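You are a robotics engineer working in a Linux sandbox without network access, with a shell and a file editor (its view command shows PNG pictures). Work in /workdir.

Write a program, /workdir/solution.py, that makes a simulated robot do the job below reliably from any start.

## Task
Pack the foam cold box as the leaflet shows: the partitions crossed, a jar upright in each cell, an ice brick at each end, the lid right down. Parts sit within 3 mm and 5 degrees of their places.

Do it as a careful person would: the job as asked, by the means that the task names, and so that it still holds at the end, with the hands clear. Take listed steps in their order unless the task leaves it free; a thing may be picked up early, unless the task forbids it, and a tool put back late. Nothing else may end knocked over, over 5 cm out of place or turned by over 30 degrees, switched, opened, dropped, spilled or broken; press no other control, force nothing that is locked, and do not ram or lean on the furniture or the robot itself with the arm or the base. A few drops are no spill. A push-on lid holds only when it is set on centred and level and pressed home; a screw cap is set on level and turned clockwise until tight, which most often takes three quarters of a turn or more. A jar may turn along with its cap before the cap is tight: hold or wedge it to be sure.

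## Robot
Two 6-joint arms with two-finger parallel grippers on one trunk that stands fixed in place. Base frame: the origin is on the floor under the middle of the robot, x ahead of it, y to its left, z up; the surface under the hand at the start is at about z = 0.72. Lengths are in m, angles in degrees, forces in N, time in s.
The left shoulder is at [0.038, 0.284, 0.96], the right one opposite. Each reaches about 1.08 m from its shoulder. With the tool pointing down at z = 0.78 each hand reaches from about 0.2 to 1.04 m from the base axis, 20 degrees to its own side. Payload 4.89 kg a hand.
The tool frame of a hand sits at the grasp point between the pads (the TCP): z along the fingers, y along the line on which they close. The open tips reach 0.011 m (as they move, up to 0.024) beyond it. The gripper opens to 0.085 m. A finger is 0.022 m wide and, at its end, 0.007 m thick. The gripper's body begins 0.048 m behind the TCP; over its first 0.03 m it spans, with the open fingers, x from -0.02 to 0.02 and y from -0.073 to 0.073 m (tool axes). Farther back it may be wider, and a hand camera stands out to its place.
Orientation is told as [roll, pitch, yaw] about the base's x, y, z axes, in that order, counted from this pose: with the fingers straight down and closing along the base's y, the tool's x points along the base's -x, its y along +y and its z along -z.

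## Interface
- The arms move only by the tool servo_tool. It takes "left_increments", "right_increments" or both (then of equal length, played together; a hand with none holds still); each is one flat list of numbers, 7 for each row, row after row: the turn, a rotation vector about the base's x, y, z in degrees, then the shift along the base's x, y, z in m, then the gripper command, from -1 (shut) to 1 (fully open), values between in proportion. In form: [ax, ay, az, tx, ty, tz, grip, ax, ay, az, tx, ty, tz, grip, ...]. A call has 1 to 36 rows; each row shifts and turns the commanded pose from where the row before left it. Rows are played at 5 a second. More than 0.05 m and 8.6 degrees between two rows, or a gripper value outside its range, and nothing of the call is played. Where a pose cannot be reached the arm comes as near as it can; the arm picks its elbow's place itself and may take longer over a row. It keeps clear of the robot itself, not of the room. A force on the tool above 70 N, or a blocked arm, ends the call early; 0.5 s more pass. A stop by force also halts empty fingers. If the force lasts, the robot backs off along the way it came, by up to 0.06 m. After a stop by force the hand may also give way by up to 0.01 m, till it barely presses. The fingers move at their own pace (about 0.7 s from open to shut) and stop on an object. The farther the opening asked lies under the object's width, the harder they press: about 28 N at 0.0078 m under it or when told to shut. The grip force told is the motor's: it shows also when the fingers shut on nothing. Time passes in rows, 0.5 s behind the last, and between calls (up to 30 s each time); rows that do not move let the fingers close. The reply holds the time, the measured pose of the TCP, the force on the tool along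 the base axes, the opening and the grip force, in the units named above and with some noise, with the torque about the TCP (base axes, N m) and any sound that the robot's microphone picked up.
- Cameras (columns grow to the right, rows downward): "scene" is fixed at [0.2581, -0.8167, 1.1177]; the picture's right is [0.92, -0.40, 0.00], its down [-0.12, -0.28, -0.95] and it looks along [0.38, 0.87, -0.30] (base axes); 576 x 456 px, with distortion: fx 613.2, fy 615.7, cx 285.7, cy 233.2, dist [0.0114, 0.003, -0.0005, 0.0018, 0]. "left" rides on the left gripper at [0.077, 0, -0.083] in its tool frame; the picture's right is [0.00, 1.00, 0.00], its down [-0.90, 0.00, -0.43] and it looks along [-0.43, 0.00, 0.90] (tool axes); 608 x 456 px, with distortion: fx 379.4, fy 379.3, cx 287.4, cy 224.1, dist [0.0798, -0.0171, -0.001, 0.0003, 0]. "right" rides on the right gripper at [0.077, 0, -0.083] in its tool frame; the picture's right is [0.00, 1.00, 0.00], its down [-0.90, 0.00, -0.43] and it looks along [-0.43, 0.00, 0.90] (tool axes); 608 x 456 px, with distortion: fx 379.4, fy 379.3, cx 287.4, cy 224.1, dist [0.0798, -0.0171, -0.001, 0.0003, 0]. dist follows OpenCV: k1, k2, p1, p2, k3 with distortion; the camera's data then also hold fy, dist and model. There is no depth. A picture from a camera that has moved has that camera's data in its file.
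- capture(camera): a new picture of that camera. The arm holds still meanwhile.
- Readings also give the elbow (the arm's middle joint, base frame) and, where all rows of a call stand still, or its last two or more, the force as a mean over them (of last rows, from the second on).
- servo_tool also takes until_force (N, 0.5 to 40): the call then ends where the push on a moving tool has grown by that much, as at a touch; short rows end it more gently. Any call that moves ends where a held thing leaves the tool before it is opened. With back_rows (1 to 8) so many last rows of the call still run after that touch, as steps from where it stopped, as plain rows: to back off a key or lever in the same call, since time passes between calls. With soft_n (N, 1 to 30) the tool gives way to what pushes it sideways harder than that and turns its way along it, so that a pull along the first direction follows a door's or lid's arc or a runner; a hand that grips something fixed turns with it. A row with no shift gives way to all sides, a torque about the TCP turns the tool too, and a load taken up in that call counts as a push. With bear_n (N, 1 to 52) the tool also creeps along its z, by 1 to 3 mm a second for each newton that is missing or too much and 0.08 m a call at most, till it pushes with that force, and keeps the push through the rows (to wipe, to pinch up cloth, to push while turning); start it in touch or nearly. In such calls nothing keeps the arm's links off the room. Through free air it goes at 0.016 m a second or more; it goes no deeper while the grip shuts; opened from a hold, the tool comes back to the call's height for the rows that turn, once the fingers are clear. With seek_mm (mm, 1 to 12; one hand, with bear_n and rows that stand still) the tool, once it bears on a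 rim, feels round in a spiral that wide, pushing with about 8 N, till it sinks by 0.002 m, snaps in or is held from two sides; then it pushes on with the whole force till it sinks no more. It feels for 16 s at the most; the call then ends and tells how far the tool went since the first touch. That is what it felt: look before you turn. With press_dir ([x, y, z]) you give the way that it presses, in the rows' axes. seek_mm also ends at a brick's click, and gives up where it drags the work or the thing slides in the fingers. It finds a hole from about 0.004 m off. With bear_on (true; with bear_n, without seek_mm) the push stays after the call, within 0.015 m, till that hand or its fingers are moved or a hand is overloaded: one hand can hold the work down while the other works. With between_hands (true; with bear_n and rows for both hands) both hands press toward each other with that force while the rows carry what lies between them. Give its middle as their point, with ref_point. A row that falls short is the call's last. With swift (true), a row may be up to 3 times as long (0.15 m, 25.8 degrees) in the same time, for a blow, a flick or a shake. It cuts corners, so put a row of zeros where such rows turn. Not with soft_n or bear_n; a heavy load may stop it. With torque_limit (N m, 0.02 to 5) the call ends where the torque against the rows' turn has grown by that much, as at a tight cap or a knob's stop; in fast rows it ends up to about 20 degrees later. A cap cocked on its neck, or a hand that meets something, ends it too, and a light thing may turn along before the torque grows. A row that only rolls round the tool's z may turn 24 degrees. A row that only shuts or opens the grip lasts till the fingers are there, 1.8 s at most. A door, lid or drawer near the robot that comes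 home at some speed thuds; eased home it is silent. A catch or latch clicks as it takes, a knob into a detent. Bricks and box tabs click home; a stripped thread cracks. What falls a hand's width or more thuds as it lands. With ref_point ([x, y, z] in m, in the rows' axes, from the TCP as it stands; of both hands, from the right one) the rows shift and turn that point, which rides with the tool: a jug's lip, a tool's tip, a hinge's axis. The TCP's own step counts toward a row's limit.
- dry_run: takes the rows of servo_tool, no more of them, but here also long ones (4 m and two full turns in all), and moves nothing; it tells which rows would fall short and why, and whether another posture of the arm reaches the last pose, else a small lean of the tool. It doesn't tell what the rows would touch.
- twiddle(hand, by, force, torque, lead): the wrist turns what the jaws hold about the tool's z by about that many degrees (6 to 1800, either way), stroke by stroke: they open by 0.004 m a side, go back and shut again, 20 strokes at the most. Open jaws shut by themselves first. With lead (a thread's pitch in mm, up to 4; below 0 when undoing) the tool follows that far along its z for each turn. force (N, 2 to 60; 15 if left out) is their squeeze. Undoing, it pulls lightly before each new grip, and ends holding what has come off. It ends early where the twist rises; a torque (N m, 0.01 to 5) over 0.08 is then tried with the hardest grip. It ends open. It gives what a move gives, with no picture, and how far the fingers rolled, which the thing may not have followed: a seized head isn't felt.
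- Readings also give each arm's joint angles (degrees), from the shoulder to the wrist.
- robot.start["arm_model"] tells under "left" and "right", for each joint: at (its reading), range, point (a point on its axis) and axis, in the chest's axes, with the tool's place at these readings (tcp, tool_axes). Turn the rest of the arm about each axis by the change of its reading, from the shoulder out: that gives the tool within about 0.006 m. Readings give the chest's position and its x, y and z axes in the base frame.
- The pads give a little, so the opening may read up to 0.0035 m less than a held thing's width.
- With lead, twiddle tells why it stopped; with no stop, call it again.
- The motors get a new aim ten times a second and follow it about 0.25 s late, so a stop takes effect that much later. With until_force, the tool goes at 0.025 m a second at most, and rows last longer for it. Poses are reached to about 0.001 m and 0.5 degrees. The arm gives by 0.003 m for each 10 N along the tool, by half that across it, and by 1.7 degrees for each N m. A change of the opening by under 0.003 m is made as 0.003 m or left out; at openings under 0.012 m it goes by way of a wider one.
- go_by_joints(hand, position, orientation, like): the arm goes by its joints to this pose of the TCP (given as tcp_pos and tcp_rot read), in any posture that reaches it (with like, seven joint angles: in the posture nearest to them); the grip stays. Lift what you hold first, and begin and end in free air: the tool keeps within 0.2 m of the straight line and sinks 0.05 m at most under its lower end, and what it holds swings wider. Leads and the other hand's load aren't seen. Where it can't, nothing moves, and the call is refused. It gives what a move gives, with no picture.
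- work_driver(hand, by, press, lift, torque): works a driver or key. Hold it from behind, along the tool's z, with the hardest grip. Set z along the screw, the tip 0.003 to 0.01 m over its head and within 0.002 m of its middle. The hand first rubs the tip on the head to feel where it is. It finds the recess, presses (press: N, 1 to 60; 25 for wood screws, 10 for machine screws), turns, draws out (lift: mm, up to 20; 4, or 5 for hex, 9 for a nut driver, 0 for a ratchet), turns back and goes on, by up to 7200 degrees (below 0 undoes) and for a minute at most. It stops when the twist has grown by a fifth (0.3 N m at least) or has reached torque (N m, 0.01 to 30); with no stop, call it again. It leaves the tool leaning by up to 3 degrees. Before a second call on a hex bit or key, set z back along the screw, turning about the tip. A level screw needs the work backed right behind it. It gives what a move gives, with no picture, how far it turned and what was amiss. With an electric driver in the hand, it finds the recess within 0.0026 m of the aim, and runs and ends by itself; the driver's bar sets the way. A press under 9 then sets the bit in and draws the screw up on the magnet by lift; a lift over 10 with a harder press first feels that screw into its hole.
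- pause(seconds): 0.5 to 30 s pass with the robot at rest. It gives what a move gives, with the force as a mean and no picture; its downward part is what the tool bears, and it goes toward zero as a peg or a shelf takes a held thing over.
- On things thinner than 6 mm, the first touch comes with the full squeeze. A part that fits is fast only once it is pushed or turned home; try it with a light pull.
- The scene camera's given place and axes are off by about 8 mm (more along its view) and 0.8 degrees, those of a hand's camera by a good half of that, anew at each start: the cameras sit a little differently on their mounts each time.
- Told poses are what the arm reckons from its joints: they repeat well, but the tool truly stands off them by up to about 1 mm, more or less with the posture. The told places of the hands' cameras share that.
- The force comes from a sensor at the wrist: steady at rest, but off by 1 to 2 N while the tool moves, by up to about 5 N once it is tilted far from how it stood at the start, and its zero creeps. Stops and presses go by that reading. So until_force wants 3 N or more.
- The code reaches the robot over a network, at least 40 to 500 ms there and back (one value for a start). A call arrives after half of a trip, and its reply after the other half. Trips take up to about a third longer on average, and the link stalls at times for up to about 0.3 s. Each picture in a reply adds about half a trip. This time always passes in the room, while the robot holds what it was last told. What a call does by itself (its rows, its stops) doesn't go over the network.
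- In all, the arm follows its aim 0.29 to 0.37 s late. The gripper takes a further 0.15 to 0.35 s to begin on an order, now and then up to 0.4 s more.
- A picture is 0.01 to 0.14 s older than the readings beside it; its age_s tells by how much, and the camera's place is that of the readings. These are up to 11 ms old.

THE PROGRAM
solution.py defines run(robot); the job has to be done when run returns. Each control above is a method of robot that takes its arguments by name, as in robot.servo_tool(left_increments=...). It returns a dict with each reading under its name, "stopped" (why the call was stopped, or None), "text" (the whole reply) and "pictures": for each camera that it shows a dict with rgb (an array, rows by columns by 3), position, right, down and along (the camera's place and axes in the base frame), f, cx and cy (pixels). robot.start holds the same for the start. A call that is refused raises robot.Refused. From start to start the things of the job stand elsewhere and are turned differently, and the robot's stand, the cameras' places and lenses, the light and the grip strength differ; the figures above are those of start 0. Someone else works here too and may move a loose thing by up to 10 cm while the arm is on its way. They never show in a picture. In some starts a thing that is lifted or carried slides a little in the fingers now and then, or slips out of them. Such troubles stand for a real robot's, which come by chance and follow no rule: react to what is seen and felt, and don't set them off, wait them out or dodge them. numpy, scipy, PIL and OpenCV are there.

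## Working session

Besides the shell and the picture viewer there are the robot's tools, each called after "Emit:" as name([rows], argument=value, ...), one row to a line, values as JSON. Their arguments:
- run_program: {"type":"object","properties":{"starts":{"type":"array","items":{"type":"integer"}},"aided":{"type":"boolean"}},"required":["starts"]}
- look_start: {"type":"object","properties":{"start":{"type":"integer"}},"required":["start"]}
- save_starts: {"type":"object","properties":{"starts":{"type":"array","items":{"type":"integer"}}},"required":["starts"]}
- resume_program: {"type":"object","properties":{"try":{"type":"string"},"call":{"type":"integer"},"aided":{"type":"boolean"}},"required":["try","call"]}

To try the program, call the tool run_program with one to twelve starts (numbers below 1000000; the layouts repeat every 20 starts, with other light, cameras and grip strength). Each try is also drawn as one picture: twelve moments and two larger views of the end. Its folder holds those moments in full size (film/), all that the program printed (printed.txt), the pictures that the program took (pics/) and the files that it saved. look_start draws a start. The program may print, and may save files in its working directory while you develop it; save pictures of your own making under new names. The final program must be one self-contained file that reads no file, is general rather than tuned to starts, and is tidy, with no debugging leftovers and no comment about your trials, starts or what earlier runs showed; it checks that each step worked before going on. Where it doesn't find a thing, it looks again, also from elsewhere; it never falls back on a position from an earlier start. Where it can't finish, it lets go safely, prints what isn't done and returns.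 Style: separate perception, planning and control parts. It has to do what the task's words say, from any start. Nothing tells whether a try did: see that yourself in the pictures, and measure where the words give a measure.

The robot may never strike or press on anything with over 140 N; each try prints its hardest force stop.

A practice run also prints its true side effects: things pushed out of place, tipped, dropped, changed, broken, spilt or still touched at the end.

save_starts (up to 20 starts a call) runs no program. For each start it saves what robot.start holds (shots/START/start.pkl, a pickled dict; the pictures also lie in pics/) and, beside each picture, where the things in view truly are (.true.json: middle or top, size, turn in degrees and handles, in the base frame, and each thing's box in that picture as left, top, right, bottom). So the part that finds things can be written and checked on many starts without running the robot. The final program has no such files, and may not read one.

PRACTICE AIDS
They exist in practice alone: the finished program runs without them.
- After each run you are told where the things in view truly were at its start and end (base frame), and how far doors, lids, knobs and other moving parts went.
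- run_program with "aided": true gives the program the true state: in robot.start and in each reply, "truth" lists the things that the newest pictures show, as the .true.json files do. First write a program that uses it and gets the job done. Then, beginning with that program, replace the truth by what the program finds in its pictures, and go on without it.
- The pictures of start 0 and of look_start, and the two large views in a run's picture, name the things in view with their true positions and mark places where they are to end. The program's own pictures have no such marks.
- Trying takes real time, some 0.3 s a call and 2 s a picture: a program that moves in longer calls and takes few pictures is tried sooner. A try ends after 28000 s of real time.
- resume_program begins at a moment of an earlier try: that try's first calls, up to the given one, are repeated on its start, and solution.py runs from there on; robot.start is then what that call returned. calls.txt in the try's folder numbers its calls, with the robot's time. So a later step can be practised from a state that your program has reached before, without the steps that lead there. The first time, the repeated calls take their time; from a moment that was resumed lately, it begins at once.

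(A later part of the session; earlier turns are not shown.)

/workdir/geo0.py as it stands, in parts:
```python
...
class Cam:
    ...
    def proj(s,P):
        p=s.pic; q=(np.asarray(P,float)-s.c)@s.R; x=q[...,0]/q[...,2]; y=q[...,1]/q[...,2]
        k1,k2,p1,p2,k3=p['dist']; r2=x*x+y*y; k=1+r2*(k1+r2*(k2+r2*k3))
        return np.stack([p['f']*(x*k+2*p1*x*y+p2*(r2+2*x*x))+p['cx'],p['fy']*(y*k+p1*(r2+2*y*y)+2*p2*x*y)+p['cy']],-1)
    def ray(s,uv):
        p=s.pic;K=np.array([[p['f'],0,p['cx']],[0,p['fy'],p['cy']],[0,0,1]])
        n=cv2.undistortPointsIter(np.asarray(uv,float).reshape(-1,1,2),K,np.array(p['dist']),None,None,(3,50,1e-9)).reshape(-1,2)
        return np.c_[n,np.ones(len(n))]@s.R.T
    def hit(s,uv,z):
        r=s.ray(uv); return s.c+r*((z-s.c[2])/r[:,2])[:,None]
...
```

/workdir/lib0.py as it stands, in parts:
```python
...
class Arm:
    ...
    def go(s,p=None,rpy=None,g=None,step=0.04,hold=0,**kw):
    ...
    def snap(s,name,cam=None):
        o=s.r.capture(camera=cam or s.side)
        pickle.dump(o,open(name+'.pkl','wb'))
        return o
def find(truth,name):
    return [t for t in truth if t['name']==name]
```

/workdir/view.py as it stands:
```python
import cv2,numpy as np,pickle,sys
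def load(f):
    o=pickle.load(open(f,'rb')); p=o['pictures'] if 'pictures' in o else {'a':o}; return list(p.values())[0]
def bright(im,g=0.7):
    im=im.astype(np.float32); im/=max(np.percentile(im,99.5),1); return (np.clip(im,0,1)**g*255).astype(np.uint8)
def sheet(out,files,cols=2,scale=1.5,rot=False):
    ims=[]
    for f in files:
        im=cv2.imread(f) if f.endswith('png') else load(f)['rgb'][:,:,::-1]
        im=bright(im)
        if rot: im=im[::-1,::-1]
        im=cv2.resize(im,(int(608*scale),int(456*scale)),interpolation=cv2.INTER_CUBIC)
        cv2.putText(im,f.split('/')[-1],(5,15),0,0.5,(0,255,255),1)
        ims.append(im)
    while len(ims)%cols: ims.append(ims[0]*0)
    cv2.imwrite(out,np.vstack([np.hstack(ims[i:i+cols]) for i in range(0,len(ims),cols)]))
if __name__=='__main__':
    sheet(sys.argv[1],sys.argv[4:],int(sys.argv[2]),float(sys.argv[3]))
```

```bash
cd /workdir; cat > m2.py <<'E'
from geo0 import *
from scipy.optimize import least_squares
np.set_printoptions(suppress=True,precision=4,linewidth=170)
d='runs/002_start0/'
dl=np.load('tmp/dL0.npy')
C={k:Cam(load(d+k+'.pkl'),dl) for k in ['box1','box2','box3','box4','box5','part1','part2','part3','lid1']}
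def px(x,y,ox=0,oy=0): return ((x-ox+.5)/1.6-.5,(y-oy+.5)/1.6-.5)
def onplane(v,uv,ax,val):
    c=C[v]; r=c.ray([uv])[0]; return c.c+r*(val-c.c[ax])/r[ax]
def tri(*o):
    A=0;b=0
    for v,uv in o:
        r=C[v].ray([uv])[0]; r/=np.linalg.norm(r); M=np.eye(3)-np.outer(r,r); A=A+M; b=b+M@C[v].c
    P=np.linalg.solve(A,b); return P,[np.round(C[v].proj(P)-uv,1) for v,uv in o]
B=np.array([.6587,-.0452,0])
print('wall bottom',onplane('box4',(240,278.6),1,B[1]+.068)-B, onplane('box5',px(380,446),1,B[1]-.068)-B)
print('slot bottom',onplane('box4',(285,290),1,B[1]+.068)-B,onplane('box4',(291.3,290),1,B[1]+.068)-B)
print('slot top',onplane('box4',(280,312),1,B[1]+.068)-B,onplane('box4',(295.5,312),1,B[1]+.068)-B,onplane('box4',(284,309.5),1,B[1]+.068)-B)
print('end wall floor',onplane('box2',(139,150),2,.732)-B,onplane('box2',(150,119),2,.732)-B)
print('end wall dark band',onplane('box4',(250,370),1,B[1]+.105)-B,onplane('box4',(250,374.5),1,B[1]+.1064)-B)
print('lip outer',onplane('box4',(250,397),2,.7896)-B,onplane('box2',(150,81.5),2,.7896)-B,onplane('box2',(89,150),2,.7896)-B)
print('outer',onplane('box2',(150,68.5),2,.775)-B,onplane('box2',(79,150),2,.775)-B)
print('rib',tri(('box4',(178.5,220)),('box5',px(646,316)))[0]-B)
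print('rib top',[onplane('box4',q,0,B[0]+.0595)-B for q in [(170,220),(171,210.5),(167,198),(168,202)]])
print('rib top2',[onplane('box4',q,2,.77)-B for q in [(170,220),(178.5,220)]])
print('rib bot',[onplane('box4',q,2,.732)-B for q in [(195,173),(196,185)]])
# partitions
print('long top ends',tri(('part3',px(371,783,0,729)),('lid1',px(1174,757,972,729))),tri(('part3',px(368,1213,0,729)),('lid1',px(1664,792,972,729))))
print('knob',[C['lid1'].hit([px(*q,972,729)],.789)[0]-[.706,.29,0] for q in [(1288,1109),(1522,1118),(1515,1176),(1288,1164)]])
print('lid',[C['lid1'].hit([px(*q,972,729)],.765)[0]-[.706,.29,0] for q in [(1400,1271),(1090,1080),(1730,1080)]])
E
python3 m2.py
```

```text
wall bottom [0.0319 0.068  0.7348] [-0.0312 -0.068   0.7349]
slot bottom [0.0016 0.068  0.7472] [-0.0024  0.068   0.7471]
slot top [0.0044 0.068  0.7689] [-0.0047  0.068   0.7688] [0.0021 0.068  0.7666]
end wall floor [-0.0383 -0.1065  0.732 ] [-0.0606 -0.0984  0.732 ]
end wall dark band [0.0223 0.105  0.7774] [0.0222 0.1064 0.7795]
lip outer [0.0214 0.1131 0.7896] [-0.0674 -0.0778  0.7896] [-0.0282 -0.1123  0.7896]
outer [-0.08   -0.0827  0.775 ] [-0.0304 -0.1256  0.775 ]
rib [0.0575 0.0071 0.7727]
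rib top [array([0.0595, 0.0059, 0.7749]), array([0.0595, 0.0022, 0.7715]), array([ 0.0595, -0.0059,  0.7748]), array([ 0.0595, -0.0035,  0.7742])]
rib top2 [array([0.0612, 0.0082, 0.77  ]), array([0.0568, 0.0082, 0.77  ])]
rib bot [array([ 0.0555, -0.0045,  0.732 ]), array([0.0556, 0.0029, 0.732 ])]
long top ends (array([0.5764, 0.2222, 0.7757]), [array([-1.9, -1. ]), array([ 0.5, -1.9])]) (array([0.5851, 0.3702, 0.7774]), [array([0.2, 0.1]), array([-0.1,  0.2])])
knob [array([-0.0165, -0.0429,  0.789 ]), array([-0.0135,  0.0439,  0.789 ]), array([0.0123, 0.043 , 0.789 ]), array([ 0.0076, -0.0451,  0.789 ])]
lid [array([ 0.0828, -0.0041,  0.765 ]), array([-0.0162, -0.1259,  0.765 ]), array([-0.0186,  0.129 ,  0.765 ])]
```

```bash
cd /workdir; cat > ex2.py <<'E'
def G(w): return w/0.085*2-1
def wrap(a,c,per=180): return (a-c+per/2)%per-per/2+c
def run(robot):
    L=Arm(robot,'left'); R=Arm(robot,'right')
    n=[0]
    def tr(arm,name,show=None,cam=None):
        n[0]+=1
        o=arm.snap(f'{n[0]:02d}_{name}',cam); T=o['truth']
        for t in T:
            if show and any(k in t['name'] for k in show): print('   TRUTH',name,t['name'],t['centre'],t['yaw'],t['tilt'],t['foot_top_z'])
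        return T
    def W(b,u,v,z):
        a=np.radians(b['yaw']); c=b['centre']; return np.array([c[0]+u*np.cos(a)-v*np.sin(a),c[1]+u*np.sin(a)+v*np.cos(a),z])
    T0=robot.start['truth']
    box=find(T0,'foam cold box')[0]
    R.go([0.5,-0.4,1.05],[0,0,0])
    for name,off in (('short partition',0),('long partition',0.02)):
        p=find(T0,name)[0]; yaw=wrap(p['yaw'],90)+0; p=dict(p,yaw=yaw)
        L.go(W(p,off,0,0.88),[0,0,yaw],G(0.03))
        p=find(tr(L,'pre',['part']),name)[0]; yaw=wrap(p['yaw'],90); p=dict(p,yaw=yaw)
        L.go(W(p,off,0,0.83),[0,0,yaw],G(0.03))
        L.go(W(p,off,0,0.783),until_force=8)
        L.go(g=-1,hold=3)
        L.go(W(p,off,0,0.81),step=0.01); L.go(W(p,off,0,0.88))
        tr(L,'held',[name])
        by=wrap(box['yaw'],90); b=dict(box,yaw=by)
        ty=by-90 if off==0 else by
        L.go(W(b,off,0,0.88),[0,0,ty])
        box=find(tr(L,'over',[name,'box']),'foam cold box')[0]; by=wrap(box['yaw'],90); b=dict(box,yaw=by); ty=by-90 if off==0 else by
        L.go(W(b,off,0,0.85),[0,0,ty])
        tr(L,'low',[name,'box'])
        for z in (0.835,0.825,0.815,0.805,0.795,0.785):
            o=L.go(W(b,off,0,z),until_force=6,step=0.004)
            if o['stopped']: print(o['text'].split('\n')[-3:]); break
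        tr(L,'in',[name,'box'])
        L.go(g=G(0.02),hold=3)
        L.go(W(b,off,0,0.9))
        tr(L,'done',['part','box'])
    L.go([0.55,0.3,1.0],[0,0,0],1)
    jars=sorted(find(T0,'crab roe jar'),key=lambda t:t['centre'][0])
    for j,(u,v) in zip(jars,[(1,-1),(-1,-1),(1,1),(-1,1)]):
        c=np.array(j['centre']); yaw=wrap(j['yaw']+90,0)
        R.go([c[0],c[1],0.9],[0,0,yaw],G(0.07))
        js=find(tr(R,'prej',['jar']),'crab roe jar'); c=np.array(min(js,key=lambda t:np.linalg.norm(t['centre']-c))['centre'])
        R.go([c[0],c[1],0.84]); R.go([c[0],c[1],0.806],until_force=8)
        R.go(g=-1,hold=3)
        R.go([c[0],c[1],0.91])
        tr(R,'heldj',['roe'])
        R.go(W(b,u*.035,v*.031,0.91),[0,0,by-90])
        box=find(tr(R,'overj',['roe','box']),'foam cold box')[0]; by=wrap(box['yaw'],90); b=dict(box,yaw=by)
        R.go(W(b,u*.035,v*.031,0.88),[0,0,by-90])
        R.go(W(b,u*.035,v*.031,0.812),until_force=6)
        R.go(g=G(0.058),hold=3)
        R.go(W(b,u*.035,v*.031,0.91))
        tr(R,'donej',['roe','box'])
    for j,u in zip(find(T0,'blue ice brick'),(1,-1)):
        c=np.array(j['centre']); yaw=wrap(j['yaw']+90,0)
        R.go([c[0],c[1],0.9],[0,0,yaw],G(0.05))
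        js=find(tr(R,'preb',['brick']),'blue ice brick'); j=min(js,key=lambda t:np.linalg.norm(t['centre']-c)); c=j['centre']; yaw=wrap(j['yaw']+90,0)
        R.go([c[0],c[1],0.84],[0,0,yaw]); R.go([c[0],c[1],0.806],until_force=8)
        R.go(g=-1,hold=3)
        R.go([c[0],c[1],0.91])
        tr(R,'heldb',['brick'])
        R.go(W(b,u*.0905,0,0.91),[0,0,by-90])
        box=find(tr(R,'overb',['brick','box']),'foam cold box')[0]; by=wrap(box['yaw'],90); b=dict(box,yaw=by)
        R.go(W(b,u*.0905,0,0.88),[0,0,by-90])
        R.go(W(b,u*.0905,0,0.812),until_force=6)
        R.go(g=G(0.036),hold=3)
        R.go(W(b,u*.0905,0,0.91))
        tr(R,'doneb',['brick','box'])
    R.go(W(b,0,0,0.93),[0,0,by-90],1); tr(R,'packed',['roe','brick','part','box'])
    R.go([0.5,-0.4,1.05],[0,0,0])
    p=find(T0,'foam lid')[0]; yaw=wrap(p['yaw'],90); p=dict(p,yaw=yaw)
    L.go(W(p,0,0,0.9),[0,0,yaw],G(0.06))
    p=find(tr(L,'prel',['lid']),'foam lid')[0]; yaw=wrap(p['yaw'],90); p=dict(p,yaw=yaw)
    L.go(W(p,0,0,0.83),[0,0,yaw]); L.go(W(p,0,0,0.797),until_force=8)
    L.go(g=-1,hold=3)
    L.go(W(p,0,0,0.9)); tr(L,'heldl',['lid'])
    L.go(W(b,0,0,0.9),[0,0,by]); tr(L,'overl',['lid','box'])
    tr(R,'overl_scene',['lid','box'],'scene')
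    L.go(W(b,0,0,0.87))
    L.go(W(b,0,0,0.83),until_force=6); tr(R,'touch',['lid','box'],'scene')
    L.go(L.p-[0,0,0.02],until_force=20); tr(R,'press',['lid','box'],'scene')
    L.go(L.p-[0,0,0.02],until_force=20); tr(R,'press',['lid','box'],'scene')
    L.go(g=G(0.06),hold=3)
    L.go(W(b,0,0,0.95)); tr(L,'end',['lid','box'])
E
cat lib0.py ex2.py > solution.py
```

```text
(no output)
```

Emit:
run_program(starts=[0], aided=true)

```text
start 0: the program ran to its end; ended at 231 s after 153 calls; force stops 0; side effects: none; picture: runs/003_start0/film.png
truly, at the start (base frame, m): foam cold box middle [0.659, -0.045, 0.755], turned -90.0 degrees; short partition middle [0.528, 0.301, 0.754], turned -93.0 degrees; long partition middle [0.58, 0.298, 0.754], turned -93.0 degrees; crab roe jar middle [0.607, -0.247, 0.76], turned -85.0 degrees; crab roe jar middle [0.614, -0.331, 0.76], turned -85.0 degrees; crab roe jar middle [0.525, -0.254, 0.76], turned -85.0 degrees; crab roe jar middle [0.532, -0.338, 0.76], turned -85.0 degrees; blue ice brick middle [0.717, -0.24, 0.759], turned -85.0 degrees; blue ice brick middle [0.723, -0.32, 0.759], turned -85.0 degrees; foam lid middle [0.706, 0.29, 0.759], turned -93.0 degrees; jar tray middle [0.635, -0.287, 0.727], turned -85.0 degrees; red tape gun middle [0.654, -0.486, 0.749], turned 2.0 degrees; new waybill label middle [0.595, -0.615, 0.795], turned -90.0 degrees; partition rack middle [0.648, 0.293, 0.732], turned -93.0 degrees; label feeder middle [0.621, -0.615, 0.757], turned -90.0 degrees
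truly, at the end (base frame, m): foam cold box middle [0.66, -0.044, 0.755], turned -90.0 degrees; foam lid middle [0.662, -0.044, 0.815], turned -90.0 degrees; cold box leaflet middle [0.932, -0.067, 0.853], turned -91.0 degrees; jar tray middle [0.635, -0.287, 0.727], turned -85.0 degrees; new waybill label middle [0.595, -0.615, 0.795], turned -90.0 degrees; red tape gun middle [0.654, -0.486, 0.749], turned 2.0 degrees; label feeder middle [0.621, -0.615, 0.757], turned -90.0 degrees; partition rack middle [0.648, 0.293, 0.732], turned -93.0 degrees
] -91.0 0 [0.72, 0.985]
   TRUTH overl_scene foam cold box [0.66, -0.044, 0.755] -90.0 0 [0.72, 0.79]
   TRUTH overl_scene foam lid [0.66, -0.044, 0.861] -91.0 0 [0.831, 0.892]
   TRUTH overl_scene cold box leaflet [0.932, -0.067, 0.853] -91.0 0 [0.72, 0.985]
left t 221.6 goal [ 0.66  -0.044  0.87 ] at [0.6597, -0.0438, 0.8741] [0.0, -0.5, 89.7] F [-1.9, 1.2, 8.0] T [0.1, 0.04, 0.0] w 0.0156 27.6 None []
left t 222.8 goal [ 0.66  -0.044  0.83 ] at [0.6598, -0.0439, 0.8742] [0.0, -0.4, 89.7] F [0.0, -0.2, 1.0] T [0.07, -0.01, 0.02] w 0.0156 27.9 stopped in row 1 (left hand): the force on the tool changed by as much as was asked; the commanded pose now lies on the row's line, as far along as the tool got []
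   TRUTH touch foam cold box [0.66, -0.044, 0.755] -90.0 0 [0.72, 0.79]
   TRUTH touch foam lid [0.66, -0.044, 0.836] -90.0 0 [0.806, 0.866]
   TRUTH touch cold box leaflet [0.932, -0.067, 0.853] -91.0 0 [0.72, 0.985]
left t 224.6 goal [ 0.6598 -0.0439  0.8542] at [0.66, -0.044, 0.8741] [-0.1, -0.4, 89.7] F [-0.3, -0.1, 1.0] T [0.04, -0.06, 0.02] w 0.0152 28.1 stopped in row 1 (left hand): the force on the tool changed by as much as was asked; the commanded pose now lies on the row's line, as far along as the tool got []
   TRUTH press foam cold box [0.66, -0.044, 0.755] -90.0 0 [0.72, 0.79]
   TRUTH press foam lid [0.66, -0.044, 0.836] -90.0 0 [0.806, 0.866]
   TRUTH press cold box leaflet [0.932, -0.067, 0.853] -91.0 0 [0.72, 0.985]
left t 226.5 goal [ 0.66   -0.044   0.8541] at [0.66, -0.044, 0.8741] [-0.1, -0.4, 89.7] F [-0.4, -0.2, 1.8] T [0.05, -0.06, 0.01] w 0.0152 27.8 stopped in row 1 (left hand): the force on the tool changed by as much as was asked; the commanded pose now lies on the row's line, as far along as the tool got []
   TRUTH press foam cold box [0.66, -0.044, 0.755] -90.0 0 [0.72, 0.79]
   TRUTH press foam lid [0.66, -0.044, 0.836] -90.0 0 [0.806, 0.866]
   TRUTH press cold box leaflet [0.932, -0.067, 0.853] -91.0 0 [0.72, 0.985]
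left t 229.2 goal [ 0.66   -0.044   0.8741] at [0.6591, -0.0435, 0.874] [0.0, -0.4, 89.7] F [-0.5, 0.3, 0.2] T [-0.02, -0.08, 0.01] w 0.06 0.1 None []
left t 230.5 goal [ 0.66  -0.044  0.95 ] at [0.6595, -0.0435, 0.9494] [-0.1, -0.4, 89.7] F [0.1, 0.2, 0.0] T [-0.02, -0.01, 0.02] w 0.06 0.0 None []
   TRUTH end foam cold box [0.66, -0.044, 0.755] -90.0 0 [0.72, 0.79]
   TRUTH end foam lid [0.662, -0.044, 0.815] -90.0 2 [0.782, 0.848]
   TRUTH end cold box leaflet [0.932, -0.067, 0.853] -91.0 0 [0.72, 0.985]
```

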